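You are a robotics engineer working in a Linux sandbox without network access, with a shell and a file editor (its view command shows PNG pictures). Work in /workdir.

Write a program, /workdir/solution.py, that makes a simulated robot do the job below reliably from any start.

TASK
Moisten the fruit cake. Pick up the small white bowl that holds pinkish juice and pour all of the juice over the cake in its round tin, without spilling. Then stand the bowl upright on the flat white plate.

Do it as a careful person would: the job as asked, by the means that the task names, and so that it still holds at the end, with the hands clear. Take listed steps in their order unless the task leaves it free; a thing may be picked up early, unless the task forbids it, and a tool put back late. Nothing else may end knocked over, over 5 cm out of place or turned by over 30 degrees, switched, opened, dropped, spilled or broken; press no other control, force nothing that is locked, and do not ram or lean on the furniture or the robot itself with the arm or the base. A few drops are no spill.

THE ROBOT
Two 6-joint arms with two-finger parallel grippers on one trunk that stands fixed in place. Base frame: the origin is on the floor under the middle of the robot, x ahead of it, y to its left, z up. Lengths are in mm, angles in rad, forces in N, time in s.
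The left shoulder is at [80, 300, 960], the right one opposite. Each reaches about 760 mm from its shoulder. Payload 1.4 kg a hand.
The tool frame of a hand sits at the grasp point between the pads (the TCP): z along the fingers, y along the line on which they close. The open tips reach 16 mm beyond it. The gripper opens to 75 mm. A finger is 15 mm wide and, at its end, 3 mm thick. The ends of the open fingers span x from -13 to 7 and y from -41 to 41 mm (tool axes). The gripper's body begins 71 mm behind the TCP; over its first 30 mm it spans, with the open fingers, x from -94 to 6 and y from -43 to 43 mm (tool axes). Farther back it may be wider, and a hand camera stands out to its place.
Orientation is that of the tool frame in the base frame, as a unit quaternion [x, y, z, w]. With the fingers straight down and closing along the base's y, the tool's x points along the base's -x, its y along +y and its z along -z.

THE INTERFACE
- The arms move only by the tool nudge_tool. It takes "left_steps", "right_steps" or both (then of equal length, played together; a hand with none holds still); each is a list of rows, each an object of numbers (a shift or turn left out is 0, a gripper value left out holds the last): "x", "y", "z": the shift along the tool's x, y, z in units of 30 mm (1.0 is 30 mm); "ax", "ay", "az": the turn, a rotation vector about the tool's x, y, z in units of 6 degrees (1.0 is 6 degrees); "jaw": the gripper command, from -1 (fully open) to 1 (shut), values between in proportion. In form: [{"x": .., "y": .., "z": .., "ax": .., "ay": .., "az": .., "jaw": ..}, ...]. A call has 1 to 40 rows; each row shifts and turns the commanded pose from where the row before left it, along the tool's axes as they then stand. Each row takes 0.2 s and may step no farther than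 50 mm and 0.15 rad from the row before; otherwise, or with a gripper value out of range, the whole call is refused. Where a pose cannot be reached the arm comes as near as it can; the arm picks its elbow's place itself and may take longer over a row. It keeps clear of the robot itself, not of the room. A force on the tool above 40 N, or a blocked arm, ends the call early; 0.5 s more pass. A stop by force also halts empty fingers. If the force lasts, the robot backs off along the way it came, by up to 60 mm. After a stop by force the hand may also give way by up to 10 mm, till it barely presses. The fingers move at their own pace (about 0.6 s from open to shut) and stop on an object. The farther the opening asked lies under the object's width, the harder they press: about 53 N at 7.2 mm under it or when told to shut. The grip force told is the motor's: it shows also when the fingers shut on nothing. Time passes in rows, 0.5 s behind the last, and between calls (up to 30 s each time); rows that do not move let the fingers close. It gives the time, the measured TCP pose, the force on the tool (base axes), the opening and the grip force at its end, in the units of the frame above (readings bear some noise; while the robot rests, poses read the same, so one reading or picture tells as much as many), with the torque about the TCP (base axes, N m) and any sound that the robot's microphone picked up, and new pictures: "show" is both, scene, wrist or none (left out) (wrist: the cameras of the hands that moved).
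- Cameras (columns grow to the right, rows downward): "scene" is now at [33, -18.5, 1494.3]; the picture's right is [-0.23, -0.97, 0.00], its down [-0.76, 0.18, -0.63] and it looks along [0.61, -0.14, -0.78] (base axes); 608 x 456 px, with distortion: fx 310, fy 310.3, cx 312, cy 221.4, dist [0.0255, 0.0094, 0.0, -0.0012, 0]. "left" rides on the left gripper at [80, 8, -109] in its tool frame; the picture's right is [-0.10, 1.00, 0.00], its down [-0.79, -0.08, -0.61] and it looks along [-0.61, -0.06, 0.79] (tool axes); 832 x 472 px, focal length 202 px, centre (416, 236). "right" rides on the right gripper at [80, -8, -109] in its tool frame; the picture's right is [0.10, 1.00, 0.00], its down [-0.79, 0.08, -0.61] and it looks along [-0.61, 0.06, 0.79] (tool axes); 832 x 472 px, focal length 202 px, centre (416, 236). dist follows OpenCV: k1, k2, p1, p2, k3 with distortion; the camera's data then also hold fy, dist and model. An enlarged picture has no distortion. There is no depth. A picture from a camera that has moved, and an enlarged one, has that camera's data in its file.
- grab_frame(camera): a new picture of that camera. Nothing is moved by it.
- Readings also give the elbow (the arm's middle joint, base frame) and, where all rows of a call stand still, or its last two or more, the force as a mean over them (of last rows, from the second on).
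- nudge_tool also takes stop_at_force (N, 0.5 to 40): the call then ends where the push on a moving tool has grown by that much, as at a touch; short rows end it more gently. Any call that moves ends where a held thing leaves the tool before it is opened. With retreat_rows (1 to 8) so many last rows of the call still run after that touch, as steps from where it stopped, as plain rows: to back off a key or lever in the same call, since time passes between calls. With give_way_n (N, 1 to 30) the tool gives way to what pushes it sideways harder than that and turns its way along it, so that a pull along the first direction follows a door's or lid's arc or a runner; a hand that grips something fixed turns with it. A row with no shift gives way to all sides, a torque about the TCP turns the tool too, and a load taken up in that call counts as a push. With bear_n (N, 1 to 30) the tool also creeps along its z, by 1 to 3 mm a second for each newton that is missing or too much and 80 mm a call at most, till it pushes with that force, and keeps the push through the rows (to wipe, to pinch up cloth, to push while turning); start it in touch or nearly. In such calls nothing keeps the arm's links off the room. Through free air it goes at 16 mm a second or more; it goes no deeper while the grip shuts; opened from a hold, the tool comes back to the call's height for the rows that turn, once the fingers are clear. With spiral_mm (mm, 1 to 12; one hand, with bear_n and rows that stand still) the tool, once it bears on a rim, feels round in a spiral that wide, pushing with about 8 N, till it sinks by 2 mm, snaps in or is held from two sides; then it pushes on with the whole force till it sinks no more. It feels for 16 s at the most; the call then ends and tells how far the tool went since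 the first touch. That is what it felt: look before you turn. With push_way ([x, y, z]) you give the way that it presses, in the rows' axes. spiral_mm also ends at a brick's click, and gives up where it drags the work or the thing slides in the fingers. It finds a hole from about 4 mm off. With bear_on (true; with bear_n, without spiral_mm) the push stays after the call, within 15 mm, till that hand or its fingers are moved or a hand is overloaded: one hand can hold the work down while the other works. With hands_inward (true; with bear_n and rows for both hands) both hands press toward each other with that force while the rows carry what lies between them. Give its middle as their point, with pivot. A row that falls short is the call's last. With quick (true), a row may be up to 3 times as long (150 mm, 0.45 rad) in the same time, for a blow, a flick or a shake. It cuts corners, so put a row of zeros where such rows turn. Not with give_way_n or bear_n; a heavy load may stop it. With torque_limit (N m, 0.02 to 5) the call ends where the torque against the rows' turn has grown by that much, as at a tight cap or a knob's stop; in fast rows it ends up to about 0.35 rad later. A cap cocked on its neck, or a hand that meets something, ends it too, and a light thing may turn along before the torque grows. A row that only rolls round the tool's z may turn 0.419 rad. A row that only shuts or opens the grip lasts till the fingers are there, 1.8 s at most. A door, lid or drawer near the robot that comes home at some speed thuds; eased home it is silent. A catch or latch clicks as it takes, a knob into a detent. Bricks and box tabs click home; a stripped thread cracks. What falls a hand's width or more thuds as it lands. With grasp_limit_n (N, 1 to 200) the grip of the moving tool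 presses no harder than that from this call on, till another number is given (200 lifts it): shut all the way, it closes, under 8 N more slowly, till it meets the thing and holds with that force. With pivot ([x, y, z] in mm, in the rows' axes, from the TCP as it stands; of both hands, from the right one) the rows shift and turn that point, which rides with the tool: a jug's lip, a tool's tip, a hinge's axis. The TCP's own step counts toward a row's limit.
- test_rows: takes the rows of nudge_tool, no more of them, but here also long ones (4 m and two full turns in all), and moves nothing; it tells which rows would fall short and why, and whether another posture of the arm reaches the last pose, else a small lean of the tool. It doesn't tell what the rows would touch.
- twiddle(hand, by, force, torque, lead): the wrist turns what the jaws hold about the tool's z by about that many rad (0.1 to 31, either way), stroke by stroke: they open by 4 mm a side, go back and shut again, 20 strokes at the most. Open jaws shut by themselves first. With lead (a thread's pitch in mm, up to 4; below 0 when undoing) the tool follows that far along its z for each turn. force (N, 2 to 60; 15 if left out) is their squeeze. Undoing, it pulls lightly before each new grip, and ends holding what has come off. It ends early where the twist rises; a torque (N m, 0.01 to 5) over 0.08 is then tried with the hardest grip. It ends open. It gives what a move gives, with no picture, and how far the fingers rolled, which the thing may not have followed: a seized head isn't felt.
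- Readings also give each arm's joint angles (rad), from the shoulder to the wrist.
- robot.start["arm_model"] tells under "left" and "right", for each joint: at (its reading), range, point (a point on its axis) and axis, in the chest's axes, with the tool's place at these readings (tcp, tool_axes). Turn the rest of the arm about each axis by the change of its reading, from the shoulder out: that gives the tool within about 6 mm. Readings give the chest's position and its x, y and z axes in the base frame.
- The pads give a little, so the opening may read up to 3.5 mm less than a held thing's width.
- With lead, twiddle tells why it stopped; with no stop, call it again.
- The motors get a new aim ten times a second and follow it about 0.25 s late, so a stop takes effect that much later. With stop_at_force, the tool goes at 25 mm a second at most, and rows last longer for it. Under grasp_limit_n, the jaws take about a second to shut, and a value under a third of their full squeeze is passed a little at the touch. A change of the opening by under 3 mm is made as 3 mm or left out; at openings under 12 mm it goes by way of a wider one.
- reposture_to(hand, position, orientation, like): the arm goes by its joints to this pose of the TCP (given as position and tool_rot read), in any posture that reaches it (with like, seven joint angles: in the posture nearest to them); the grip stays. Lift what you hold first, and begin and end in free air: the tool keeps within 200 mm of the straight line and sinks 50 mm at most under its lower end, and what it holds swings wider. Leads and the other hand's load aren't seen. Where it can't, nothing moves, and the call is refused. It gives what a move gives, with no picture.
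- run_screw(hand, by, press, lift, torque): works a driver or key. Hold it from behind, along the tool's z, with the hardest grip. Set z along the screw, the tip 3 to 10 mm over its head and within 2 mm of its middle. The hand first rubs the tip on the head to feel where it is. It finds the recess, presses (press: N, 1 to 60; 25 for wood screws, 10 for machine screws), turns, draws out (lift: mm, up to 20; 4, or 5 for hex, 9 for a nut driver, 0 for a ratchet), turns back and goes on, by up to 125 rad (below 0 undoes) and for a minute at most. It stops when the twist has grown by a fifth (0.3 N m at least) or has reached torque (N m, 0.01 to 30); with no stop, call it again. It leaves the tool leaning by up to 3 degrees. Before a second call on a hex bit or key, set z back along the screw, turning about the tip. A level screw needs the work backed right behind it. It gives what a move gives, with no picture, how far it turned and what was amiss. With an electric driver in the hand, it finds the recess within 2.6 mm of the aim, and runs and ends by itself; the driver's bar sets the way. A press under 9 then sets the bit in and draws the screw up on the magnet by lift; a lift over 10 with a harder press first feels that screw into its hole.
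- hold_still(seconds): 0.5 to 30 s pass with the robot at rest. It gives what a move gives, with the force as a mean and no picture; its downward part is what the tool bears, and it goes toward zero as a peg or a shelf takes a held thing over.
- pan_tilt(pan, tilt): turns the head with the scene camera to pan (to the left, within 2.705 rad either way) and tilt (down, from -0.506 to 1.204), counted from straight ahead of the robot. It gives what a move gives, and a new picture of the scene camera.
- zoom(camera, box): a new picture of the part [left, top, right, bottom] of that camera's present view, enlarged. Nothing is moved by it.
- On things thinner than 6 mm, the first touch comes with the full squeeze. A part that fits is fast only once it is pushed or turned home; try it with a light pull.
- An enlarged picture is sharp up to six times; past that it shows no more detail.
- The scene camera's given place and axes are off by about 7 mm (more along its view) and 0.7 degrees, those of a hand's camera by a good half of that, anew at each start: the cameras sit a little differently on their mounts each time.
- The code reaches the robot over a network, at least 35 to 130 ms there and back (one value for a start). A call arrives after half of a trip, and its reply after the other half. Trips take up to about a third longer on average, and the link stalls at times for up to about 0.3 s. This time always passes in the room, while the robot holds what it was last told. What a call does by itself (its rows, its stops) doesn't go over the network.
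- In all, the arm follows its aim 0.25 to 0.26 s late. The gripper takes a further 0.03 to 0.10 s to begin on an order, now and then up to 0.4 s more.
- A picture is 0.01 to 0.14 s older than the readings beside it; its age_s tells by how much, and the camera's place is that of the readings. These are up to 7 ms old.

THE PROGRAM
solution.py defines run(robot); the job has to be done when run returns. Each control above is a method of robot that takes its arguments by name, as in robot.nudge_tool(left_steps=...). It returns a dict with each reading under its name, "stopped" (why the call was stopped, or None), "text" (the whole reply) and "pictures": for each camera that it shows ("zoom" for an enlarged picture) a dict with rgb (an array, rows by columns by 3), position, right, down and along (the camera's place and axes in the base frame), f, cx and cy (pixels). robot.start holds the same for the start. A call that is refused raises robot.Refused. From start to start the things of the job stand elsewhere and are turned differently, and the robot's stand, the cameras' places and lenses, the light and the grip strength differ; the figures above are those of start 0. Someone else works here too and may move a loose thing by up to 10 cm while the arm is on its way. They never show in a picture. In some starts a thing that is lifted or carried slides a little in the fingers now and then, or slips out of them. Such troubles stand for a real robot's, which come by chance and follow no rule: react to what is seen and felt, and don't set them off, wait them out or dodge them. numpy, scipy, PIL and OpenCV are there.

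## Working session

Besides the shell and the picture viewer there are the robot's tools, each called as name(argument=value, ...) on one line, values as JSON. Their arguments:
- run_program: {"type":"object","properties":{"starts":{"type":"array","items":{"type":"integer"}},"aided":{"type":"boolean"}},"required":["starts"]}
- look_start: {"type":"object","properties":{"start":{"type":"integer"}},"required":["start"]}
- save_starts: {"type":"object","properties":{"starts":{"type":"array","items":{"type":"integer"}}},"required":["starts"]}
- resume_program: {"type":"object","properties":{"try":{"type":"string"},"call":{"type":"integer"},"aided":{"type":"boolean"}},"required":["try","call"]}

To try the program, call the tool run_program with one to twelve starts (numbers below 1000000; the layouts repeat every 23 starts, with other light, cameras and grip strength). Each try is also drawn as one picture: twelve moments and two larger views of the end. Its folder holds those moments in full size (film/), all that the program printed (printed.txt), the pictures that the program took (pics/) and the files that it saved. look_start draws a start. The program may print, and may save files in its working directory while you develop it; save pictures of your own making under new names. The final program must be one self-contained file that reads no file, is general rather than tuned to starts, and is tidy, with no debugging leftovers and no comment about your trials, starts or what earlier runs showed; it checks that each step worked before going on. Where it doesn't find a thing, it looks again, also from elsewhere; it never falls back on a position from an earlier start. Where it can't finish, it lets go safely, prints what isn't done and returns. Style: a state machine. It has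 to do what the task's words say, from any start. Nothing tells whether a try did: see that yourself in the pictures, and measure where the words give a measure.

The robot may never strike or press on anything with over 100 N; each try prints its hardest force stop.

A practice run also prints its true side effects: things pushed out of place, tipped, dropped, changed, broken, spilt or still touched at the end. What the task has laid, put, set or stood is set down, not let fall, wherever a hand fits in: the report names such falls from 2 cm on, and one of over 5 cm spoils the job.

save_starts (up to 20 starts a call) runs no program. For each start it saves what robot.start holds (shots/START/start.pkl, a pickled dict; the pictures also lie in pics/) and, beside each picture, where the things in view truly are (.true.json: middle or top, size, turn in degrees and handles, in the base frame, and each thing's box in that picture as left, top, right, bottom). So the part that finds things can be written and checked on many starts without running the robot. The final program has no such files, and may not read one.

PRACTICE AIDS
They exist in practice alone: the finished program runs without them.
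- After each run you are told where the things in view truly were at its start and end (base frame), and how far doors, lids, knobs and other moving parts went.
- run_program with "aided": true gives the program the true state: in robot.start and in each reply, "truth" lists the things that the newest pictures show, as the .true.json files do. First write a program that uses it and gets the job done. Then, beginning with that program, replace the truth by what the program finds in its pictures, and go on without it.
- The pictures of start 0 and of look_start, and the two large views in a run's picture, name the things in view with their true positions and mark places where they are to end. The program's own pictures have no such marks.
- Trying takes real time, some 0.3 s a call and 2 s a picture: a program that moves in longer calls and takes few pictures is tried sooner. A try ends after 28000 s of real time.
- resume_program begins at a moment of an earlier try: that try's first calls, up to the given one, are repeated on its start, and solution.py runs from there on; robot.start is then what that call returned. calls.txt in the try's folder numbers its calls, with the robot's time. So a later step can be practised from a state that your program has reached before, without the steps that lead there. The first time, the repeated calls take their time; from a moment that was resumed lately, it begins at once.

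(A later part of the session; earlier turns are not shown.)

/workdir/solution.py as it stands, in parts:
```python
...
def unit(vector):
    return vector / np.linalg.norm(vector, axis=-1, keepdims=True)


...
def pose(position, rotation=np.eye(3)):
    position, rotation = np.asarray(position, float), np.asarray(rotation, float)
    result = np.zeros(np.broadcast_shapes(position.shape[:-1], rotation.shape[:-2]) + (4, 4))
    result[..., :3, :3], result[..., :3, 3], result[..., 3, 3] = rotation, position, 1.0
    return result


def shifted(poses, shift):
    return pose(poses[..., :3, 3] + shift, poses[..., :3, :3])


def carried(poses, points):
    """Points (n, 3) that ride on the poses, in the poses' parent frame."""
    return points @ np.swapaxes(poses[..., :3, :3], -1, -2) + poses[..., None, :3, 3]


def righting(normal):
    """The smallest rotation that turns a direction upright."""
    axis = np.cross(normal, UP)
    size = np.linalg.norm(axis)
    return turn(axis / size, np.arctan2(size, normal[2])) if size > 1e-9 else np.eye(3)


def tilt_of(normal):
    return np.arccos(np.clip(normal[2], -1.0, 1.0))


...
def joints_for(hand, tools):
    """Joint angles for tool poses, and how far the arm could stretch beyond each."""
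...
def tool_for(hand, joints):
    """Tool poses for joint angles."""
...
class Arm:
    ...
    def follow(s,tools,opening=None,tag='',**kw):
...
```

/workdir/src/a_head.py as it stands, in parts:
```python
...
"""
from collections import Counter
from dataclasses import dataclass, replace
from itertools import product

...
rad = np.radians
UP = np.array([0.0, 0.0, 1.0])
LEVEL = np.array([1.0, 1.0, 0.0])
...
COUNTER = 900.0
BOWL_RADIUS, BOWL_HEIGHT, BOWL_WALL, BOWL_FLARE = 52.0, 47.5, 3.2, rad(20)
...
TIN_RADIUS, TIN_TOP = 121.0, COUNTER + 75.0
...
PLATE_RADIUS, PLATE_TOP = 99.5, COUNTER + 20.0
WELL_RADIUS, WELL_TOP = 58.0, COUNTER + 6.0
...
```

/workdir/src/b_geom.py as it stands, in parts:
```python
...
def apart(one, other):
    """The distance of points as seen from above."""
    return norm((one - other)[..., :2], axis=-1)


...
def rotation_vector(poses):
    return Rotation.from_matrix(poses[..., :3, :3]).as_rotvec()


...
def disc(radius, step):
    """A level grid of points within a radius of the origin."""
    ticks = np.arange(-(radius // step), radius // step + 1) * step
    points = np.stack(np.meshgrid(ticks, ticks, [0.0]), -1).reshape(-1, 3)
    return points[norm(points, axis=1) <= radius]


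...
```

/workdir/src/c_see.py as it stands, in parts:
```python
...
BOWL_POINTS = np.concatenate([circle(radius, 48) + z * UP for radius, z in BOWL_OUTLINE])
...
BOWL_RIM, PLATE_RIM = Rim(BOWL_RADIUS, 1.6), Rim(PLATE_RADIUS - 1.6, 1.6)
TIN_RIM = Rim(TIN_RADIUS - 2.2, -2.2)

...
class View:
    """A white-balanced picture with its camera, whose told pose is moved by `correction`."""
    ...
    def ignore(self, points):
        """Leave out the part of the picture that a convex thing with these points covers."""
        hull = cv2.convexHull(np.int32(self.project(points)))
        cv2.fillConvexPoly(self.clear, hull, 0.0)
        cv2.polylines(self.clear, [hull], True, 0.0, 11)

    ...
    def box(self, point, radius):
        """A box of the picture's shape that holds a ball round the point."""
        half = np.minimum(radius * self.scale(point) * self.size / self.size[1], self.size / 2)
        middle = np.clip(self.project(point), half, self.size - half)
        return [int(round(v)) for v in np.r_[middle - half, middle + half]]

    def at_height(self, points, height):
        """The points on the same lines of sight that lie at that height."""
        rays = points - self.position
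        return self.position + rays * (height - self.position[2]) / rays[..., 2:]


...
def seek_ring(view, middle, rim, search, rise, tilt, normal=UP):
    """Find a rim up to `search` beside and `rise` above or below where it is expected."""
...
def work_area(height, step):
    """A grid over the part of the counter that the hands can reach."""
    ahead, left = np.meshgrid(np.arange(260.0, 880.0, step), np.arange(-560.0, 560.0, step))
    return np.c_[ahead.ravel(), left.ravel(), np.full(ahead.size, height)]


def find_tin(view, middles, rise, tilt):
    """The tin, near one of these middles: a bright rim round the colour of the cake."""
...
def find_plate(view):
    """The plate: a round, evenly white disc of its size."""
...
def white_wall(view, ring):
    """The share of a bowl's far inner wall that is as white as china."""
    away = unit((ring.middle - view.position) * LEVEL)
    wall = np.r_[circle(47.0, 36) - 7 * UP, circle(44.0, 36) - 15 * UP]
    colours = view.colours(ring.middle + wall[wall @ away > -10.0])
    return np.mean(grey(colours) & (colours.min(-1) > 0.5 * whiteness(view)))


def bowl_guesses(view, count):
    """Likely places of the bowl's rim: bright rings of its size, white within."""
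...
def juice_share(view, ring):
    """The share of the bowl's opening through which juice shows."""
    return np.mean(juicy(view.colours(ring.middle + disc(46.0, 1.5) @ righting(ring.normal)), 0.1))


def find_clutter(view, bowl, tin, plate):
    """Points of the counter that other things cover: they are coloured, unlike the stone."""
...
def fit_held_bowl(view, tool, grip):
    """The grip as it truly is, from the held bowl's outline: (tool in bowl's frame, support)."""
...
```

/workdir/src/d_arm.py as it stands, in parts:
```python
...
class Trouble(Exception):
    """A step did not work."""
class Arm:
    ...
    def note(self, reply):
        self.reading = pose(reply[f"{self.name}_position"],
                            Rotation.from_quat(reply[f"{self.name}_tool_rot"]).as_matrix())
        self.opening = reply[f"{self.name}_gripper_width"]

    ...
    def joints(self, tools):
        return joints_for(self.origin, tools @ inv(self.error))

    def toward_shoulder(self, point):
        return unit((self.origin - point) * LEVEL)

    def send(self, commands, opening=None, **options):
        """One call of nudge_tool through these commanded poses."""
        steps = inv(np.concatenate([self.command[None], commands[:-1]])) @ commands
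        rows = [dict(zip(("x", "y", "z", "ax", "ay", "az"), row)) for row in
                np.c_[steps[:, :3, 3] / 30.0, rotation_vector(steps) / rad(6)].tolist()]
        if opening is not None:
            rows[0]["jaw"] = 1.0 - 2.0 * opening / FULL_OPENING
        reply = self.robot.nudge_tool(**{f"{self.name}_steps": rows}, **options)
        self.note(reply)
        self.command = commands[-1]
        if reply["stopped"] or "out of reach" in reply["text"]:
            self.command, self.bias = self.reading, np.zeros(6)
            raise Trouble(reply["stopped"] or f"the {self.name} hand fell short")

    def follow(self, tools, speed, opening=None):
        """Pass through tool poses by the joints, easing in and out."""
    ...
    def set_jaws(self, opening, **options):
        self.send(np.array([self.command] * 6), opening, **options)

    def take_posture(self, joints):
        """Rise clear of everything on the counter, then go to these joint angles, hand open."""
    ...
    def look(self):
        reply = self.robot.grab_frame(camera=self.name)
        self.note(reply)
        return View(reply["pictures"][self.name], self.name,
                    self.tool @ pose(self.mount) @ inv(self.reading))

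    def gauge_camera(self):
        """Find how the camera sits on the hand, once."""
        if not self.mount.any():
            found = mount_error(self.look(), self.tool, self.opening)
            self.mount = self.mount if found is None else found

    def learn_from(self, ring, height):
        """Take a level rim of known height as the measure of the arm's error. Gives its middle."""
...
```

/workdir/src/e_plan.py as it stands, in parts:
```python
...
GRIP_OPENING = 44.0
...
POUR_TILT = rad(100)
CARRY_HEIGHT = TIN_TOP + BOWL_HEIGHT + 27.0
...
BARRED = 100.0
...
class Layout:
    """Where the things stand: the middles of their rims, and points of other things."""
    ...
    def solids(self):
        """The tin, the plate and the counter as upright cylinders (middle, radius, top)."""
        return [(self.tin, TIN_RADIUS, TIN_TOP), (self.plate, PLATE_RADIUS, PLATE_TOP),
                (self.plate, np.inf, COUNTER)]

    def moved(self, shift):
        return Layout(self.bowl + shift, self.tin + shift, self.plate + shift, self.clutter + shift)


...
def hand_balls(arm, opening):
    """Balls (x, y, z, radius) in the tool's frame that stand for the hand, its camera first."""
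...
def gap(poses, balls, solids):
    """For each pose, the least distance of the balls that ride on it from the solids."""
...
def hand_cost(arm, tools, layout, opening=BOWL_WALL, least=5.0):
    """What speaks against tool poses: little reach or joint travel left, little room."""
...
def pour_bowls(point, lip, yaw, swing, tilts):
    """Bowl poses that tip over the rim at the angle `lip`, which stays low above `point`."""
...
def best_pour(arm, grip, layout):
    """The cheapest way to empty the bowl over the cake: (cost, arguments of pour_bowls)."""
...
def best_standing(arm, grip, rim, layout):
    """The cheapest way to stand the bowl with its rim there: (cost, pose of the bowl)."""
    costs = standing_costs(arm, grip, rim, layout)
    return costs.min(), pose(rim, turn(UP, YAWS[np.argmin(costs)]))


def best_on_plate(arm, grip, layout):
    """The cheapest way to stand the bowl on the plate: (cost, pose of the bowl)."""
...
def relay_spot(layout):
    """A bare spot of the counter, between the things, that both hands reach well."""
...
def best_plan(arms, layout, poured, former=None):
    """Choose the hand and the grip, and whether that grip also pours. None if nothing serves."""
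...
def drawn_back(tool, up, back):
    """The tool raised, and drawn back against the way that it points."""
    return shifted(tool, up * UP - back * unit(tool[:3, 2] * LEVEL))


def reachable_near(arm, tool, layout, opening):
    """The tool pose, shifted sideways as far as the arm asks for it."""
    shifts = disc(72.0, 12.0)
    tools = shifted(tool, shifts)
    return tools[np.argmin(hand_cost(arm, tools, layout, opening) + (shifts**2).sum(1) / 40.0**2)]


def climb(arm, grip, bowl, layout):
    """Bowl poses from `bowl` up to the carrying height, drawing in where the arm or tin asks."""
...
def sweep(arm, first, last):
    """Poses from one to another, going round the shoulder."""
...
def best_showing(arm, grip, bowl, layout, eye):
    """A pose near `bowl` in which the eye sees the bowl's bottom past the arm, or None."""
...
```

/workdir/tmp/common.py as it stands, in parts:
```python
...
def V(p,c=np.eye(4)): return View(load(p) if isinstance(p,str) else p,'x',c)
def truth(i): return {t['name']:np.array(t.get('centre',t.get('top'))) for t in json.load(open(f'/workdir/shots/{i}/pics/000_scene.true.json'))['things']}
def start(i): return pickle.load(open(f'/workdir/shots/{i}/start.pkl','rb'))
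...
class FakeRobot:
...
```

View /workdir/tmp/o.png

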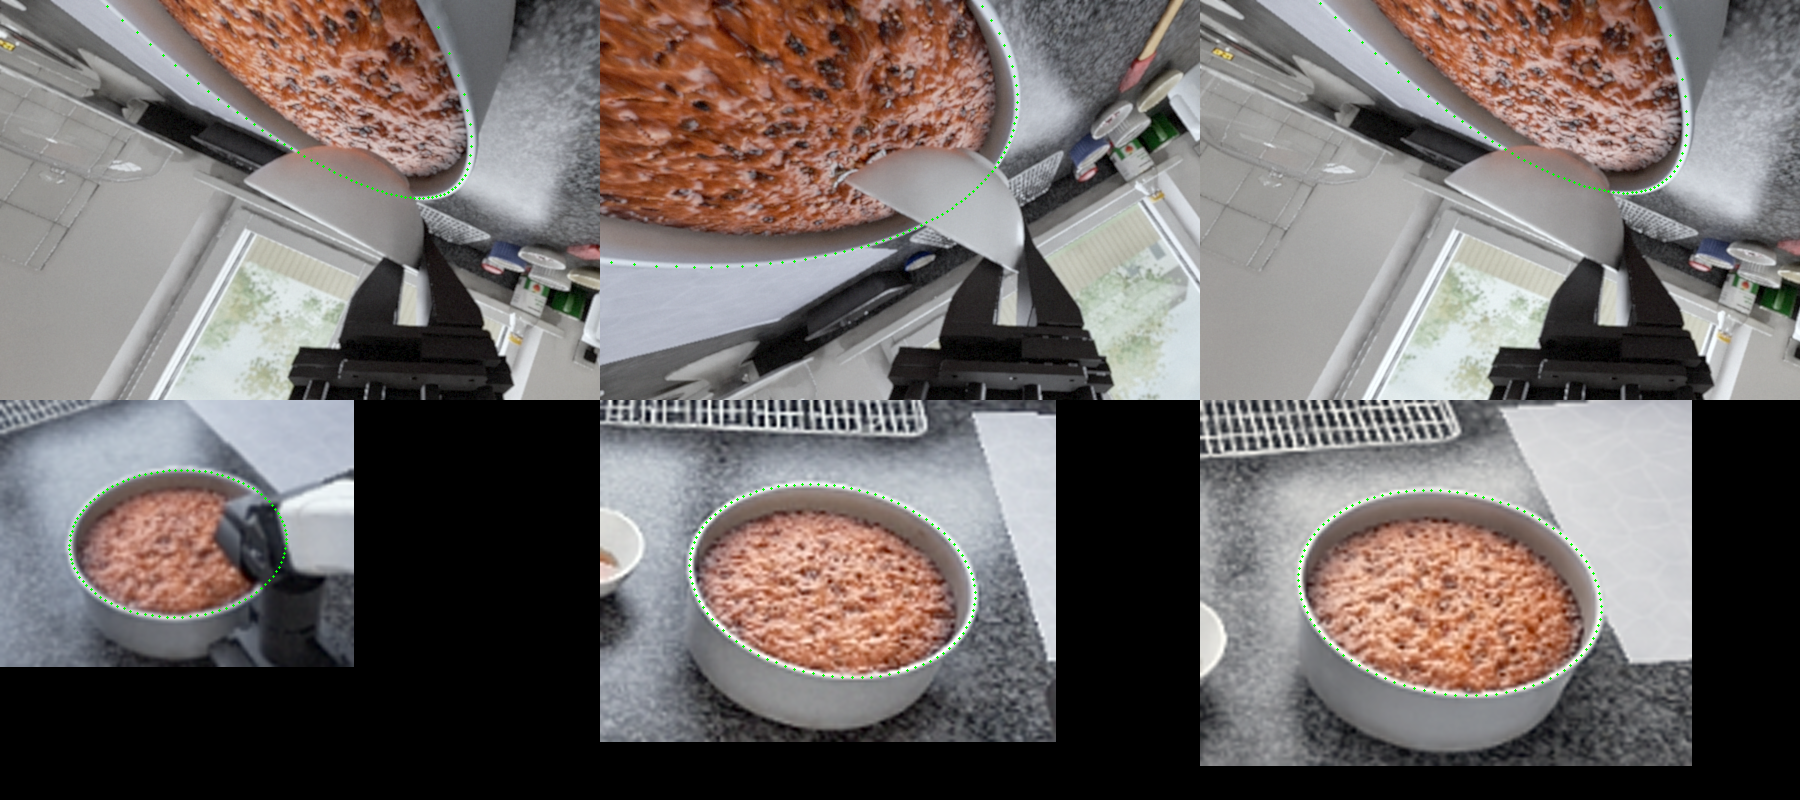

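```bash
cd /workdir && sed -i 's/TIN_RIM = Rim(TIN_RADIUS - 2.2, -2.2)/TIN_RIM = Rim(TIN_RADIUS - 3.5, -2.3)/' src/c_see.py && cat > src/f_job.py <<'EOF'


# ---------------------------------------------------------------- the job

HEAD_POSES = ((0.0, 0.85), (0.35, 0.8), (-0.35, 0.8), (0.0, 1.05))
STEPS_BACK = ((0.0, 0.0), (60.0, 60.0), (120.0, 110.0))
WALL_WIDTHS = (1.5, 16.0)
SOME_JUICE = 0.04
MOST_VISITS = 7


class Job:
    """The state machine. A state is a method that gives the next state, or None at the end."""

    def __init__(self, robot):
        self.robot = robot
        self.arms = [Arm(robot, "left", 1.0), Arm(robot, "right", -1.0)]
        self.scene_shift = np.zeros(3)  # from where the head sees things to where a hand does
        self.layout = self.plan = self.pouring = self.rest = None
        self.held = None  # the tool in the bowl's frame, while the bowl is in the hand
        self.touched = self.poured = self.placed = self.stood_still = self.quitting = False
        self.visits = Counter()

    def run(self):
        state = self.survey
        while state:
            self.visits[state] += 1
            if self.visits[state] > MOST_VISITS:
                state = self.give_up
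            try:
                state = state()
            except (Trouble, self.robot.Refused) as trouble:
                print(f"Trouble in {state.__name__}: {trouble}")
                state = self.recover
        if not self.poured:
            print("Not done: the juice has not been poured over the cake.")
        if not self.placed:
            print("Not done: the bowl does not stand upright on the plate.")
        if self.poured and self.placed:
            print("Done: the juice is on the cake and the bowl stands on the plate.")

    # ---- states

    def survey(self):
        """Park the arms, find the things and see what is left to do."""
        for arm in self.arms:
            arm.take_posture(PARKED)
            arm.gauge_camera()
        former = self.layout
        self.layout, juice, upright = self.find_things()
        self.stood_still = former is not None and apart(former.bowl, self.layout.bowl) < 10.0
        self.poured = self.poured and not juice
        self.placed = upright and apart(self.layout.bowl, self.layout.plate) < WELL_RADIUS - 22.0
        self.empty = not juice
        return None if self.quitting or (self.empty and self.placed) else self.approach

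    def approach(self):
        """Choose hand and grip, and find the bowl with that hand's camera."""
        layout = self.layout
        plans = (best_plan(self.arms, replace(layout, bowl=layout.bowl + doubt * nearer), self.empty)
                 for doubt, nearer in product((0.0, 20.0, 40.0), [-unit(layout.bowl * LEVEL)]))
        self.plan = next(filter(None, plans), None)
        if not self.plan:
            raise Trouble("no hand reaches the bowl")
        overlook = drawn_back(self.plan.tool(layout.bowl), 115.0, 70.0)
        self.arm.follow(reachable_near(self.arm, overlook, layout, self.plan.opening), BRISK,
                        self.plan.opening)
        shift = self.sight_bowl(60.0 if self.stood_still else 32.0, 24.0) - layout.bowl
        self.scene_shift, self.layout = self.scene_shift + shift, layout.moved(shift)
        self.plan = best_plan([self.arm], self.layout, self.empty, self.plan) or self.plan
        return self.take

    def take(self):
        """Come down over the bowl's wall and pinch it."""
        arm, plan = self.arm, self.plan
        tool = plan.tool(self.layout.bowl)
        arm.go(drawn_back(tool, [100.0, 80.0, 60.0], [50.0, 36.0, 24.0]), CAREFUL, 4.0, plan.opening)
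        self.layout.bowl = self.sight_bowl(15.0, 9.0)
        heights = np.linspace(50.0, 0.0, 6)
        if arm.go(drawn_back(plan.tool(self.layout.bowl), heights, 0.4 * heights), GENTLE, 2.0) > 9.0:
            raise Trouble("the hand did not get to the bowl's wall")
        self.touched, self.placed, self.held = True, False, plan.grip
        arm.set_jaws(0.0, grasp_limit_n=60.0)
        self.check_hold()
        return self.lift

    def lift(self):
        """Raise the bowl, level, to where it passes over everything."""
        level = pose(self.bowl[:3, 3], righting(self.bowl[:3, 2]) @ self.bowl[:3, :3])
        tools = climb(self.arm, self.held, level, self.layout) @ self.held
        self.arm.go(tools[:4], GENTLE, 8.0)
        if len(tools) > 4:
            self.arm.go(tools[4:], CAREFUL, 6.0)
        self.check_hold()
        if self.bowl[2, 3] < CARRY_HEIGHT - 15.0:
            raise Trouble("the bowl did not come up")
        if self.quitting:
            return self.carry_to_counter
        if self.empty:
            return self.carry_to_plate
        return self.carry_to_cake if self.plan.pours else self.carry_to_counter

    def carry_to_cake(self):
        """Bring the bowl over the cake, and make sure that the tin is under it."""
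        cost, self.pouring = best_pour(self.arm, self.held, self.layout)
        if cost >= BARRED:
            return self.carry_to_counter
        expected = self.layout.tin
        ring = self.look_from(pour_bowls(*self.pouring, 0.0), "tin",
                              lambda view: find_tin(view, expected + disc(130.0, 13.0), 12.0, 0.05))
        self.layout.tin = np.r_[ring.middle[:2], TIN_TOP]
        if apart(self.layout.tin, expected) > 25.0:
            return self.carry_to_cake
        self.pouring = (self.pouring[0] + self.layout.tin - expected, *self.pouring[1:])
        return self.pour

    def pour(self):
        """Tip the bowl slowly past the vertical, let it drain and right it."""
        bowls = pour_bowls(*self.pouring, np.linspace(0.0, POUR_TILT, 21))
        self.carry(bowls[0])
        self.arm.follow(bowls @ self.held, GENTLE)
        self.robot.hold_still(seconds=2.5)
        self.check_hold()
        self.poured = self.empty = tilt_of(self.bowl[:3, 2]) > rad(80)
        self.arm.go(bowls[::-1] @ self.held, 1.5 * CAREFUL, 8.0)
        return self.inspect if self.poured else self.carry_to_cake

    def inspect(self):
        """Show the bowl to the head's camera, and pour again if juice is left."""
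        scene = self.scene(*HEAD_POSES[0])
        showing = best_showing(self.arm, self.held, self.bowl, self.layout, scene.position)
        if showing is None or self.visits[self.inspect] > 2:
            return self.carry_to_plate
        self.carry(showing)
        close = self.zoom(scene, self.bowl[:3, 3])
        ring = seek_ring(close, self.bowl[:3, 3], BOWL_RIM, 36.0, 0.0, 0.08, self.bowl[:3, 2])
        if ring.support > 0.5 and juice_share(close, ring) > SOME_JUICE:
            self.poured = self.empty = False
            return self.carry_to_cake
        return self.carry_to_plate

    def carry_to_plate(self):
        """Bring the bowl over the plate, and find the plate with the hand's camera."""
        cost, self.rest = best_on_plate(self.arm, self.held, self.layout)
        if cost >= BARRED:
            return self.carry_to_counter
        above = climb(self.arm, self.held, self.rest, self.layout)[-1] @ self.held
        overlook = reachable_near(self.arm, drawn_back(above, 0.0, 70.0), self.layout, BOWL_WALL)
        expected = self.layout.plate
        self.layout.plate = self.look_from(
            overlook @ inv(self.held), "plate",
            lambda view: self.sight(view, PLATE_RIM, expected, 120.0, 18.0))
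        cost, self.rest = best_on_plate(self.arm, self.held, self.layout)
        return self.set_down if cost < BARRED else self.carry_to_counter

    def carry_to_counter(self):
        """Choose a bare spot to stand the bowl on: between the things, or where it was taken."""
        for spot in (relay_spot(self.layout), self.layout.bowl):
            if spot is not None:
                cost, self.rest = best_standing(self.arm, self.held, spot, self.layout)
                if cost < BARRED:
                    break
        return self.set_down

    def set_down(self):
        """Lower the bowl until it is felt to stand."""
        arm, layout = self.arm, self.layout
        way = climb(arm, self.held, self.rest, layout)[::-1]
        self.carry(way[0])
        arm.go(way[:-4] @ self.held, CAREFUL, 4.0)
        view = self.check_hold()
        if apart(self.rest[:3, 3], layout.plate) < WELL_RADIUS:
            plate = self.sight(view, PLATE_RIM, layout.plate, 20.0, 12.0)
            if plate is None:
                raise Trouble("the plate is not under the bowl")
            way, layout.plate = shifted(way, plate - layout.plate), plate
        arm.go(way[-4:-2] @ self.held, GENTLE, 3.0)
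        heights = []
        for above in np.arange(12.0, -50.0, -4.0):
            arm.follow(shifted(way[-1], above * UP) @ self.held, CREEP)
            heights.append(self.bowl[2, 3] - self.rest[2, 3])
            steps = 3 if heights[-1] < 7.0 else 8
            if len(heights) > steps and heights[-1 - steps] - heights[-1] < 1.1 * steps:
                return self.let_go
        raise Trouble("the bowl met nothing to stand on")

    def let_go(self):
        """Open the hand and draw it up, clear of the bowl's wall."""
        self.held = None
        self.arm.set_jaws(GRIP_OPENING)
        if self.arm.opening < GRIP_OPENING - 10.0:
            raise Trouble("the hand did not open")
        heights = np.linspace(10.0, 70.0, 7)
        self.arm.follow(drawn_back(self.arm.tool, heights, 0.3 * heights), GENTLE)
        return self.survey

    def recover(self):
        """Go on from a safe state after a step has failed."""
        if self.held is not None and self.arm.opening > WALL_WIDTHS[0]:
            return self.lift
        if self.plan and self.arm.opening < GRIP_OPENING - 10.0:
            return self.let_go
        self.held = None
        return self.survey

    def give_up(self):
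        """Stand the bowl down, let go and park; where even that fails, stop."""
        if self.quitting:
            return None
        self.quitting = True
        self.visits.clear()
        return self.recover

    # ---- what the states share

    @property
    def arm(self):
        return self.plan.arm

    @property
    def bowl(self):
        return self.arm.tool @ inv(self.held)

    def scene(self, pan, tilt):
        picture = self.robot.pan_tilt(pan=pan, tilt=tilt)["pictures"]["scene"]
        return View(picture, "scene", pose(self.scene_shift))

    def zoom(self, view, point):
        reply = self.robot.zoom(camera=view.camera, box=view.box(point, 100.0))
        return View(reply["pictures"]["zoom"], view.camera, view.correction)

    def overviews(self):
        """Views of the counter: with the head turned several ways, then from each hand."""
        for pan, tilt in HEAD_POSES:
            yield self.scene(pan, tilt)
        for arm in self.arms:
            arm.take_posture(OVERLOOKING)
            try:
                yield arm.look()
            finally:
                arm.take_posture(PARKED)

    def find_things(self):
        """The layout, whether the bowl holds juice, and whether it stands upright."""
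        tin = plate = bowl = None
        with closing(self.overviews()) as views:
            for view in views:
                ring = find_tin(view, work_area(TIN_TOP, 12.0), 0.0, 0.02) if tin is None else None
                tin = view.at_height(ring.middle, TIN_TOP) if ring else tin
                plate = find_plate(view) if plate is None else plate
                bowl = bowl or self.find_bowl(view, plate)
                if bowl and tin is not None and plate is not None:
                    rim, juice, upright = bowl
                    return Layout(rim, tin, plate, find_clutter(view, rim, tin, plate)), juice, upright
        raise Trouble("the " + " and the ".join(
            name for name, found in (("bowl", bowl), ("tin", tin), ("plate", plate))
            if found is None) + " could not be found")

    def find_bowl(self, view, plate):
        """The middle of the bowl's rim, whether it holds juice and stands upright; or None."""
        guesses = bowl_guesses(view, 3)
        if self.touched and plate is not None:
            guesses.insert(0, np.r_[plate[:2], WELL_TOP + BOWL_HEIGHT])
        for guess in guesses:
            close = self.zoom(view, guess)
            ring = seek_ring(close, guess, BOWL_RIM, 36.0, 0.0, 0.03)
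            juice = juice_share(close, ring) > SOME_JUICE
            if (ring.support > 0.55 and abs(ring.middle[2] - guess[2]) < 40.0
                    and white_wall(close, ring) > 0.6 and (juice or self.touched)):
                rim = close.at_height(ring.middle, WELL_TOP + BOWL_HEIGHT)
                if plate is None or apart(rim, plate) > PLATE_RADIUS:
                    rim = close.at_height(ring.middle, COUNTER + BOWL_HEIGHT)
                return rim, juice, tilt_of(ring.normal) < rad(10)
        return None

    def sight(self, view, rim, expected, search, rise):
        """The middle of a standing thing's rim in the hand's view, or None if it isn't near."""
        ring = seek_ring(view, expected, rim, search, rise, 0.08)
        if ring.support > 0.6 and apart(ring.middle, expected) < search:
            return self.arm.learn_from(ring, expected[2])
        return None

    def sight_bowl(self, search, rise):
        middle = self.sight(self.arm.look(), BOWL_RIM, self.layout.bowl, search, rise)
        if middle is None:
            raise Trouble("the bowl is not where it was seen")
        return middle

    def check_hold(self):
        """Make sure that the bowl is in the hand and take in how it sits. Gives the view past it."""
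        view = self.arm.look()
        if not WALL_WIDTHS[0] < self.arm.opening < WALL_WIDTHS[1]:
            self.held = None
            raise Trouble("the bowl's wall is not between the fingers")
        grip, support = fit_held_bowl(view, self.arm.tool, self.plan.grip)
        self.held = grip if support > 0.55 else self.held
        view.ignore(carried(self.bowl, BOWL_POINTS))
        return view

    def carry(self, bowl):
        self.arm.go(sweep(self.arm, self.bowl, bowl)[1:] @ self.held,
                    1.5 * CAREFUL if self.empty else CAREFUL, 7.0)

    def look_from(self, bowl, name, find):
        """Carry the bowl to this pose and find a thing from there, or else from farther off."""
        for up, back in STEPS_BACK:
            tool = drawn_back(bowl @ self.held, up, back)
            if up:
                tool = reachable_near(self.arm, tool, self.layout, BOWL_WALL)
            self.carry(tool @ inv(self.held))
            found = find(self.check_hold())
            if found is not None:
                return found
        raise Trouble(f"the {name} could not be found")


def run(robot):
    Job(robot).run()
EOF
python3 - <<'EOF'
s=open('/workdir/src/e_plan.py').read()
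a='''    """The tool raised, and drawn back against the way that it points."""
    return shifted(tool, up * UP - back * unit(tool[:3, 2] * LEVEL))
'''
b='''    """The tool raised and drawn back against the way that it points, once or step by step."""
    return shifted(tool, np.multiply.outer(up, UP)
                   - np.multiply.outer(back, unit(tool[:3, 2] * LEVEL)))
'''
assert a in s
open('/workdir/src/e_plan.py','w').write(s.replace(a,b))
s=open('/workdir/src/a_head.py').read()
s=s.replace("from collections import Counter\n","from collections import Counter\nfrom contextlib import closing\n")
open('/workdir/src/a_head.py','w').write(s)
s=open('/workdir/src/f_job.py').read()
s=s.replace("self.touched = self.poured = self.placed = self.stood_still = self.quitting = False","self.touched = self.empty = self.poured = self.placed = False\n        self.stood_still = self.quitting = False")
open('/workdir/src/f_job.py','w').write(s)
EOF
cat > tmp/dev.py <<'EOF'


# ======================================================= development logging only
import time as _time, functools as _ft, pickle as _pk
np.set_printoptions(precision=1, suppress=True, linewidth=220)
_S = {'n': 0, 'job': None, 'true': {}, 'views': []}
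def _deg(T): return np.degrees(rotation_vector(T))
class _Proxy:
    def __init__(s, r): s._r = r; s.start = r.start; s.Refused = r.Refused; s._truth(r.start)
    def _truth(s, r):
        for t in r.get('truth', []) or []:
            p = np.array(t.get('centre', t.get('top')), float); old = _S['true'].get(t['name'])
            if t['name'] == 'small bowl':
                j = _S['job']; o = ''
                if j and j.held is not None: o = f"| est {carried(j.bowl, np.array([[0,0,-23.]]))[0]} tilt {np.degrees(tilt_of(j.bowl[:3,2])):.0f}"
                if old is None or norm(old - p) > .5 or o: print('        TRUE bowl', p, 'tilt', t.get('tilt'), o)
            elif old is None:
                if t['name'] in ('cake tin', 'side plate'): print('        TRUE', t['name'], p)
            elif norm(old - p) > 2: print('        TRUE MOVED', t['name'], old, '->', p)
            _S['true'][t['name']] = p
    def __getattr__(s, name):
        def call(**kw):
            r = getattr(s._r, name)(**kw); _S['n'] += 1; _S['last'] = r
            if name != 'nudge_tool': print(f"    #{_S['n']} {name} {kw} t={r.get('time')}")
            s._truth(r)
            return r
        return call
_send = Arm.send
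def _logsend(self, commands, opening=None, **o):
    c0 = joints_for(self.origin, commands[-2] if len(commands) > 1 else self.command)[0]
    try: _send(self, commands, opening, **o)
    finally:
        r = _S['last']; q = joints_for(self.origin, commands[-1])[0]; m, spare = joints_for(self.origin, self.reading)
        print(f"    #{_S['n']} {self.name[0]} {len(commands):2d}r t={r['time']} at {self.tool[:3,3]} cmderr {(self.reading - commands[-1])[:3,3]} dq {np.degrees(m - q)} bias {np.degrees(self.bias)} spare {spare:.0f} w {self.opening} F {norm(r[self.name+'_ft_force']):.0f}", r['stopped'] or '', r.get('sound', ''))
        extra = [k for k in r if k not in self.robot.start and 'joints allow' not in k and 'mean force' not in k]
        if extra: print('       extra', {k: r[k] for k in extra})
Arm.send = _logsend
def _wrap(name, fmt):
    f = globals()[name]
    def g(*a, **k):
        t = _time.process_time(); r = f(*a, **k)
        print(f"      {name}: {fmt(r, *a)} ({_time.process_time() - t:.1f}s)"); return r
    globals()[name] = g
def _keep(kind, view, **d):
    _S['views'].append(dict(kind=kind, n=_S['n'], camera=view.camera, correction=view.correction, **d))
    _pk.dump(_S['views'], open('views.pkl', 'wb')); return ''
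_wrap('seek_ring', lambda r, v, m, rim, *a: f"R{rim.radius:.0f} {r.middle} off {r.middle - m} tilt {np.degrees(r.normal[:2])} sup {r.support:.2f}" + _keep('ring', v, middle=r.middle, normal=r.normal, radius=rim.radius, guess=m, args=a, clear=np.packbits(v.clear > .5)))
_wrap('mount_error', lambda r, v, T, o: f"{r}" + _keep('mount', v, tool=T, opening=o, found=r))
_wrap('find_plate', lambda r, *a: r)
_wrap('juice_share', lambda r, v, ring: f"{r:.3f} wall {white_wall(v, ring):.2f}")
_wrap('fit_held_bowl', lambda r, v, T, g: f"slide {(inv(g) @ r[0])[:3,3]} {_deg(inv(g) @ r[0])} sup {r[1]:.2f}" + _keep('held', v, tool=T, grip=g, fit=r[0]))
_wrap('best_plan', lambda p, *a: p and f"{p.arm.name} finger {np.sign(p.grip[1,2])} lean {abs(np.degrees(np.arcsin(p.grip[1,2]))):.0f} skew {np.degrees(p.skew):.0f} yaw {np.degrees(p.yaw):.0f} pours {p.pours} cost {p.cost:.2f}")
_wrap('best_showing', lambda b, *a: None if b is None else f"{b[:3,3]} tilt {np.degrees(tilt_of(b[:3,2])):.0f}")
_learn = Arm.learn_from
def _loglearn(self, ring, height):
    r = _learn(self, ring, height); print('      error', self.error[:3, 3], _deg(self.error), '' if r is not None else 'REJECTED'); return r
Arm.learn_from = _loglearn
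def _state(name):
    f = getattr(Job, name)
    @_ft.wraps(f)
    def g(self):
        print('==', name); return f(self)
    setattr(Job, name, g)
for _n in 'survey approach take lift carry_to_cake pour inspect carry_to_plate carry_to_counter set_down let_go recover give_up'.split(): _state(_n)
def run(robot):
    j = _S['job'] = Job(_Proxy(robot)); j.run()
EOF
cat > build.sh <<'EOF'
#!/bin/sh
# build.sh [dev]
cd /workdir
cat src/[a-f]_*.py > solution.py
if [ "$1" = dev ]; then cat tmp/dev.py >> solution.py; fi
if [ -n "$2" ]; then cat "$2" >> solution.py; fi
python3 -c "import ast;ast.parse(open('solution.py').read())" && wc -l solution.py
EOF
chmod +x build.sh; ./build.sh dev
cat > tmp/t8.py <<'EOF'
exec(open('tmp/common.py').read())
r=FakeRobot(0);arms=[Arm(r,'left',1.),Arm(r,'right',-1.)]
for a in arms:
    for J in (PARKED,OVERLOOKING):
        T=tool_for(a.origin,J*[a.side,1,1,1,1,1]);print(T[:3,3],T[:3,2])
def lowest(a,A,B,L,op=44):
    q=np.linspace(a.joints(A)[0],a.joints(B)[0],40);T=tool_for(a.origin,q)
    return gap(T,hand_balls(a,op),L.solids()).min()
for i in range(23):
    T=truth(i);v=V(start(i)['pictures']['scene'])
    L=Layout(np.r_[T['small bowl'][:2],947.5],np.r_[T['cake tin'][:2],TIN_TOP],np.r_[T['side plate'][:2],PLATE_TOP],None);L.clutter=find_clutter(v,L.bowl,L.tin,L.plate)
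    t0=time.time();p=best_plan(arms,L,False);a=p.arm
    park=tool_for(a.origin,PARKED*[a.side,1,1,1,1,1])
    G=p.tool(L.bowl);look=reachable_near(a,drawn_back(G,115,70),L,44)
    o=f"{i} {a.name} f{np.sign(p.grip[1,2]):.0f} lean {abs(np.degrees(np.arcsin(p.grip[1,2]))):.0f} skew {np.degrees(p.skew):.0f} pours {p.pours} cost {p.cost:.1f} | park>look gap {lowest(a,park,look,L):.0f} desc {hand_cost(a,drawn_back(G,[100,80,60,30.],[50,36,24,12.]),L,44).max():.1f}"
    top=climb(a,p.grip,G@inv(p.grip),L)
    o+=f" climb {hand_cost(a,top@p.grip,L).max():.1f}"
    c,pp=best_pour(a,p.grip,L);cur=top[-1]
    if p.pours:
        b=pour_bowls(*pp,0.);o+=f" >cake {hand_cost(a,sweep(a,cur,b)@p.grip,L).max():.1f} pour {c:.1f}";cur=b
        s=best_showing(a,p.grip,b,L,v.position);o+=f" show {None if s is None else round(np.degrees(tilt_of(s[:3,2])))}";cur=b if s is None else s
    c,rest=best_on_plate(a,p.grip,L)
    if c<BARRED and p.pours:
        w=climb(a,p.grip,rest,L);ov=reachable_near(a,drawn_back(w[-1]@p.grip,0,70),L,3)@inv(p.grip)
        o+=f" >plate {hand_cost(a,sweep(a,cur,ov)@p.grip,L).max():.1f} back {apart(ov[:3,3],w[-1][:3,3]):.0f} rest {c:.1f}"
        up=drawn_back(rest@p.grip,70,21);up=shifted(up,max(SAFE_HEIGHT-up[2,3],0)*(UP+.3*a.toward_shoulder(up[:3,3])))
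        o+=f" >park gap {lowest(a,up,park,L):.0f}"
    else: o+=f" relay {relay_spot(L)}"
    print(o,f"{time.time()-t0:.1f}s")
EOF
python3 tmp/t8.py
```

```text
1288 solution.py
[ 268.   562.1 1161.3] [ 0.6  0.7 -0.3]
[ 288.5  216.6 1156.4] [ 0.5 -0.2 -0.8]
[ 268.  -562.1 1161.3] [ 0.6 -0.7 -0.3]
[ 288.5 -216.6 1156.4] [ 0.5  0.2 -0.8]
0 right f1 lean 50 skew 0 pours True cost 0.8 | park>look gap 85 desc 0.0 climb 0.0 >cake 0.0 pour 0.1 show 26 >plate 0.0 back 70 rest 0.7 >park gap 122 0.6s
1 right f-1 lean 54 skew 0 pours True cost 0.9 | park>look gap 64 desc 0.0 climb 0.7 >cake 0.4 pour 0.1 show 20 >plate 0.0 back 70 rest 0.7 >park gap 111 0.2s
2 left f1 lean 50 skew 0 pours True cost 1.1 | park>look gap 129 desc 0.0 climb 0.5 >cake 0.4 pour 0.4 show 12 >plate 0.0 back 70 rest 0.7 >park gap 127 0.4s
3 right f-1 lean 46 skew 0 pours True cost 0.8 | park>look gap 88 desc 0.0 climb 0.0 >cake 0.0 pour 0.1 show None >plate 0.0 back 70 rest 0.7 >park gap 116 0.6s
4 right f-1 lean 50 skew 0 pours True cost 0.8 | park>look gap 94 desc 0.0 climb 0.0 >cake 0.0 pour 0.1 show 21 >plate 0.0 back 70 rest 0.7 >park gap 119 0.7s
5 right f-1 lean 54 skew 0 pours True cost 1.4 | park>look gap 120 desc 0.0 climb 0.4 >cake 0.2 pour 0.4 show 26 >plate 0.0 back 70 rest 0.9 >park gap 128 0.8s
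6 left f1 lean 50 skew 0 pours True cost 1.0 | park>look gap 140 desc 0.0 climb 0.0 >cake 0.0 pour 0.3 show 14 >plate 0.1 back 70 rest 0.7 >park gap 127 0.5s
7 right f1 lean 50 skew 0 pours True cost 0.8 | park>look gap 83 desc 0.0 climb 0.0 >cake 0.0 pour 0.1 show 24 >plate 0.0 back 70 rest 0.7 >park gap 124 0.7s
8 right f-1 lean 50 skew 0 pours True cost 0.8 | park>look gap 84 desc 0.0 climb 0.7 >cake 0.5 pour 0.1 show 25 >plate 0.0 back 70 rest 0.7 >park gap 127 0.5s
9 right f-1 lean 60 skew 0 pours True cost 3.8 | park>look gap 62 desc 0.2 climb 1.7 >cake 0.2 pour 0.1 show 22 >plate 0.0 back 70 rest 1.9 >park gap 116 0.7s
10 right f1 lean 50 skew 0 pours True cost 0.8 | park>look gap 76 desc 0.0 climb 0.0 >cake 0.0 pour 0.1 show 27 >plate 0.0 back 70 rest 0.7 >park gap 127 0.8s
11 right f1 lean 46 skew 0 pours True cost 0.8 | park>look gap 77 desc 0.0 climb 0.0 >cake 0.0 pour 0.1 show 20 >plate 0.0 back 70 rest 0.7 >park gap 125 0.6s
12 right f-1 lean 57 skew 0 pours True cost 1.7 | park>look gap 60 desc 0.3 climb 0.8 >cake 0.3 pour 0.1 show 22 >plate 0.0 back 70 rest 0.7 >park gap 123 0.6s
13 right f-1 lean 50 skew 0 pours True cost 0.9 | park>look gap 125 desc 0.0 climb 0.0 >cake 0.0 pour 0.2 show 26 >plate 0.0 back 70 rest 0.7 >park gap 127 0.7s
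14 left f1 lean 60 skew 14 pours False cost 11.5 | park>look gap 104 desc 1.4 climb 3.2 relay [542.2  22.2 947.5] 0.3s
15 left f1 lean 50 skew 0 pours False cost 5.0 | park>look gap 131 desc 0.0 climb 0.8 relay [579.5  43.5 947.5] 0.7s
16 right f-1 lean 50 skew 0 pours True cost 0.8 | park>look gap 90 desc 0.0 climb 0.0 >cake 0.0 pour 0.1 show 18 >plate 0.0 back 70 rest 0.7 >park gap 116 0.6s
17 right f-1 lean 46 skew 0 pours True cost 0.8 | park>look gap 95 desc 0.0 climb 0.0 >cake 0.0 pour 0.1 show None >plate 0.0 back 70 rest 0.7 >park gap 125 0.6s
18 right f1 lean 46 skew 0 pours True cost 0.8 | park>look gap 81 desc 0.0 climb 0.0 >cake 0.0 pour 0.1 show 20 >plate 0.0 back 70 rest 0.7 >park gap 127 0.6s
19 right f-1 lean 54 skew 0 pours True cost 0.8 | park>look gap 76 desc 0.0 climb 0.4 >cake 0.2 pour 0.1 show 23 >plate 0.0 back 70 rest 0.7 >park gap 128 0.5s
20 left f1 lean 57 skew 0 pours True cost 4.2 | park>look gap 111 desc 2.0 climb 2.7 >cake 0.6 pour 0.7 show 11 >plate 0.1 back 70 rest 0.7 >park gap 128 0.2s
21 right f-1 lean 50 skew 0 pours True cost 0.8 | park>look gap 88 desc 0.0 climb 0.0 >cake 0.0 pour 0.1 show 20 >plate 0.0 back 70 rest 0.7 >park gap 109 0.6s
22 right f-1 lean 50 skew 0 pours True cost 0.8 | park>look gap 80 desc 0.0 climb 0.7 >cake 0.4 pour 0.1 show 20 >plate 0.0 back 70 rest 0.7 >park gap 127 0.5s
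```

run_program(starts=[0,1], aided=true)

```text
start 0: the program crashed; ended at 5 s after 3 calls; force stops 0; side effects: none; picture: runs/007_start0/film.png
truly, at the start (base frame, mm): small bowl middle [483.0, -22.0, 925.0], turned -94.0 degrees; cake tin middle [567.0, -279.0, 937.0], turned -58.0 degrees; plate top [427.0, 159.0, 906.0], turned 174.0 degrees; teaspoon middle [430.0, 399.0, 906.0], turned -90.0 degrees; side plate middle [427.0, 159.0, 910.0], turned 174.0 degrees; top drawer middle [532.0, 400.0, 779.0], slid to 0.0 (shut 0.0, open 475.0); fruit cake middle [568.0, -278.0, 930.0]; pastry brush middle [662.0, 105.0, 906.0], turned 4.0 degrees
truly, at the end (base frame, mm): small bowl middle [483.0, -22.0, 925.0], turned -94.0 degrees; cake tin middle [567.0, -279.0, 937.0], turned -58.0 degrees; plate top [427.0, 159.0, 906.0], turned 174.0 degrees; teaspoon middle [430.0, 399.0, 906.0], turned -90.0 degrees; fruit cake middle [568.0, -278.0, 930.0]
truly, parts that move: top drawer slides from 0 (shut) to 475 (open) mm: 0 at the start, 0 to 0 on the way, 0 at the end
        TRUE bowl [483. -22. 925.] tilt 0 
        TRUE cake tin [ 567. -279.  937.]
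        TRUE side plate [427. 159. 910.]
== survey
    #1 l  4r t=1.4 at [ 329.5  301.4 1054.3] cmderr [ 1.6  0.5 -3.4] dq [ 0.1  0.2  0.6 -0.7 -0.  -0. ] bias [0. 0. 0. 0. 0. 0.] spare 88 w 75.1 F 6  
    #2 l 14r t=4.7 at [ 269.6  561.2 1160. ] cmderr [ 1.6 -0.9 -1.3] dq [-0.   0.4 -0.4  0.6 -0.6  0.1] bias [0. 0. 0. 0. 0. 0.] spare 186 w 75.1 F 3  
    #3 grab_frame {'camera': 'left'} t=None
Traceback (most recent call last):
  File "solution.py", line 1288, in run
    j = _S['job'] = Job(_Proxy(robot)); j.run()
                                        ~~~~~^^
  File "solution.py", line 935, in run
    state = state()
  File "solution.py", line 1284, in g
    print('==', name); return f(self)
                              ~^^^^^^
  File "solution.py", line 952, in survey
    arm.gauge_camera()
    ~~~~~~~~~~~~~~~~^^
  File "solution.py", line 614, in gauge_camera
    found = mount_error(self.look(), self.tool, self.opening)
                        ~~~~~~~~~^^
  File "solution.py", line 607, in look
    self.note(reply)
    ~~~~~~~~~^^^^^^^
  File "solution.py", line 528, in note
    self.reading = pose(reply[f"{self.name}_position"],
                        ~~~~~^^^^^^^^^^^^^^^^^^^^^^^^^
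KeyError: 'left_position'

start 1: the program crashed; ended at 7 s after 3 calls; force stops 0; side effects: none; picture: runs/007_start1/film.png
truly, at the start (base frame, mm): small bowl middle [687.0, -17.0, 925.0], turned -28.0 degrees; cake tin middle [536.0, -279.0, 937.0], turned 84.0 degrees; plate top [448.0, 59.0, 906.0], turned 105.0 degrees; teaspoon middle [480.0, 399.0, 906.0], turned -90.0 degrees; fruit cake middle [535.0, -279.0, 930.0]; side plate middle [448.0, 59.0, 910.0], turned 105.0 degrees; top drawer middle [582.0, 400.0, 779.0], slid to 0.0 (shut 0.0, open 475.0); right middle cupboard door middle [384.0, -349.0, 511.0], turned to 0.0 degrees (shut 0.0, open 108.0); second drawer middle [582.0, 400.0, 635.0], slid to 0.0 (shut 0.0, open 475.0)
truly, at the end (base frame, mm): small bowl middle [687.0, -17.0, 925.0], turned -28.0 degrees; cake tin middle [536.0, -279.0, 937.0], turned 84.0 degrees; plate top [448.0, 59.0, 906.0], turned 105.0 degrees; fruit cake middle [535.0, -279.0, 930.0]; teaspoon middle [480.0, 399.0, 906.0], turned -90.0 degrees; right middle cupboard door middle [384.0, -349.0, 511.0], turned to 0.0 degrees (shut 0.0, open 108.0); side plate middle [448.0, 59.0, 910.0], turned 105.0 degrees
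truly, parts that move: top drawer slides from 0 (shut) to 475 (open) mm: 0 at the start, 0 to 0 on the way, 0 at the end; right middle cupboard door turns from 0 (shut) to 108 (open) degrees: 0 at the start, 0 to 0 on the way, 0 at the end; second drawer slides from 0 (shut) to 475 (open) mm: 0 at the start, 0 to 0 on the way, 0 at the end
        TRUE bowl [687. -17. 925.] tilt 0 
        TRUE cake tin [ 536. -279.  937.]
        TRUE side plate [448.  59. 910.]
== survey
    #1 l 16r t=3.9 at [ 283.7  297.7 1053.5] cmderr [-0.4 -0.9 -3.2] dq [-0.2  0.1  0.7 -0.3  0.  -0.2] bias [0. 0. 0. 0. 0. 0.] spare 114 w 75.1 F 4  
    #2 l 14r t=7.2 at [ 270.2  561.  1160.6] cmderr [ 2.2 -1.1 -0.7] dq [-0.6  0.5 -0.6  0.7  0.4  0. ] bias [0. 0. 0. 0. 0. 0.] spare 185 w 75.1 F 4  
    #3 grab_frame {'camera': 'left'} t=None
Traceback (most recent call last):
  File "solution.py", line 1288, in run
    j = _S['job'] = Job(_Proxy(robot)); j.run()
                                        ~~~~~^^
  File "solution.py", line 935, in run
    state = state()
  File "solution.py", line 1284, in g
    print('==', name); return f(self)
                              ~^^^^^^
  File "solution.py", line 952, in survey
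    arm.gauge_camera()
    ~~~~~~~~~~~~~~~~^^
  File "solution.py", line 614, in gauge_camera
    found = mount_error(self.look(), self.tool, self.opening)
                        ~~~~~~~~~^^
  File "solution.py", line 607, in look
    self.note(reply)
    ~~~~~~~~~^^^^^^^
  File "solution.py", line 528, in note
    self.reading = pose(reply[f"{self.name}_position"],
                        ~~~~~^^^^^^^^^^^^^^^^^^^^^^^^^
KeyError: 'left_position'
```

```bash
cd /workdir && python3 - <<'EOF'
s=open('src/d_arm.py').read()
def rep(a,b):
    global s
    assert s.count(a)==1,a
    s=s.replace(a,b)
rep('''        reply = self.robot.grab_frame(camera=self.name)
        self.note(reply)
        return View(reply["pictures"][self.name], self.name,
                    self.tool @ pose(self.mount) @ inv(self.reading))
''','''        picture = self.send(self.command[None], show="wrist")["pictures"][self.name]
        return View(picture, self.name, self.tool @ pose(self.mount) @ inv(self.reading))
''')
rep('''            raise Trouble(reply["stopped"] or f"the {self.name} hand fell short")
''','''            raise Trouble(reply["stopped"] or f"the {self.name} hand fell short")
        return reply
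''')
open('src/d_arm.py','w').write(s)
s=open('tmp/dev.py').read()
rep("try: _send(self","try: return _send(self")
open('tmp/dev.py','w').write(s)
EOF
./build.sh dev
```

```text
1287 solution.py
```

run_program(starts=[0], aided=true)

```text
start 0: the program ran to its end; ended at 251 s after 125 calls; force stops 0; side effects: none; picture: runs/008_start0/film.png
truly, at the start (base frame, mm): small bowl middle [483.0, -22.0, 925.0], turned -94.0 degrees; cake tin middle [567.0, -279.0, 937.0], turned -58.0 degrees; plate top [427.0, 159.0, 906.0], turned 174.0 degrees; teaspoon middle [430.0, 399.0, 906.0], turned -90.0 degrees; side plate middle [427.0, 159.0, 910.0], turned 174.0 degrees; top drawer middle [532.0, 400.0, 779.0], slid to 0.0 (shut 0.0, open 475.0); fruit cake middle [568.0, -278.0, 930.0]; pastry brush middle [662.0, 105.0, 906.0], turned 4.0 degrees
truly, at the end (base frame, mm): small bowl middle [433.0, 162.0, 931.0], turned -62.0 degrees; cake tin middle [567.0, -279.0, 937.0], turned -58.0 degrees; plate top [427.0, 159.0, 906.0], turned 174.0 degrees; teaspoon middle [430.0, 399.0, 906.0], turned -90.0 degrees
truly, parts that move: top drawer slides from 0 (shut) to 475 (open) mm: 0 at the start, 0 to 0 on the way, 0 at the end; second drawer slides from 0 (shut) to 475 (open) mm: 0 at the start, 0 to 0 on the way, 0 at the end
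 est [441.5 171.  931.6] tilt 0
        TRUE MOVED glace cherry [817. 108. 916.] -> [809.  89. 916.]
        TRUE MOVED glace cherry [809.  89. 916.] -> [817. 108. 916.]
    #117 r  2r t=233.9 at [396.  178.6 944. ] cmderr [-2.8 -4.5 -2. ] dq [-0.2 -0.6  0.7  0.9  0.6  0.1] bias [-0.2  0.4 -0.3 -1.7  0.  -0.8] spare 98 w 5.0 F 3  
        TRUE bowl [432. 160. 931.] tilt 0 | est [441.7 171.7 929.2] tilt 1
        TRUE MOVED glace cherry [817. 108. 916.] -> [809.  89. 916.]
        TRUE MOVED glace cherry [809.  89. 916.] -> [817. 108. 916.]
    #118 r  2r t=234.8 at [396.7 180.8 943.6] cmderr [-2.2 -2.4  1.5] dq [-0.1 -0.7  0.4  0.6  0.4  0.1] bias [-0.2  0.4 -0.3 -1.7  0.  -0.8] spare 99 w 5.0 F 2  
        TRUE bowl [433. 162. 931.] tilt 1 | est [442.5 174.  929.1] tilt 1
        TRUE MOVED glace cherry [817. 108. 916.] -> [809.  89. 916.]
        TRUE MOVED glace cherry [809.  89. 916.] -> [817. 108. 916.]
    #119 r  2r t=235.8 at [398.  182.7 944.1] cmderr [-1.  -0.7  5.8] dq [-0.1 -0.9  0.4 -0.1  0.4  0.1] bias [-0.2  0.4 -0.3 -1.7  0.  -0.8] spare 100 w 5.0 F 2  
== let_go
        TRUE MOVED glace cherry [817. 108. 916.] -> [809.  89. 916.]
        TRUE MOVED glace cherry [809.  89. 916.] -> [817. 108. 916.]
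    #120 r  6r t=237.9 at [398.3 182.2 944. ] cmderr [-0.7 -1.1  5.7] dq [-0.  -0.9  0.4 -0.1  0.1  0.2] bias [-0.2  0.4 -0.3 -1.7  0.  -0.8] spare 100 w 44.1 F 2  
        TRUE MOVED glace cherry [817. 108. 916.] -> [809.  89. 916.]
        TRUE MOVED glace cherry [809.  89. 916.] -> [817. 108. 916.]
    #121 r 12r t=240.9 at [ 391.8  169.4 1005.1] cmderr [ -0.2   0.2 -13.6] dq [ 0.   0.9  0.9 -0.6 -0.   0.4] bias [-0.2  0.4 -0.3 -1.7  0.  -0.8] spare 87 w 44.1 F 4  
== survey
    #122 r  7r t=242.8 at [ 382.9  155.7 1047.4] cmderr [  0.8   0.  -12.4] dq [-0.1  0.6  1.2 -0.8 -0.   0.1] bias [0. 0. 0. 0. 0. 0.] spare 71 w 44.1 F 3  
    #123 r 25r t=248.4 at [ 269.9 -578.5 1143.3] cmderr [-1.3 -1.2 -1.6] dq [-0.4  0.1  0.1  0.1  0.3 -0.6] bias [0. 0. 0. 0. 0. 0.] spare 188 w 75.1 F 2  
    #124 pan_tilt {'pan': 0.0, 'tilt': 0.85} t=249.4
      seek_ring: R118 [ 587.5 -266.9  968. ] off [-8.5  5.1 -7. ] tilt [ 0.1 -0.2] sup 1.00 (0.2s)
      find_plate: [437.6 170.2 920. ] (0.6s)
    #125 zoom {'camera': 'scene', 'box': [177, 207, 301, 300]} t=None
      seek_ring: R52 [438.7 171.1 965.1] off [ 1.2  0.9 11.6] tilt [-1.4 -3.8] sup 0.62 (0.4s)
      juice_share: 0.000 wall 1.00 (0.0s)
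Done: the juice is on the cake and the bowl stands on the plate.
```

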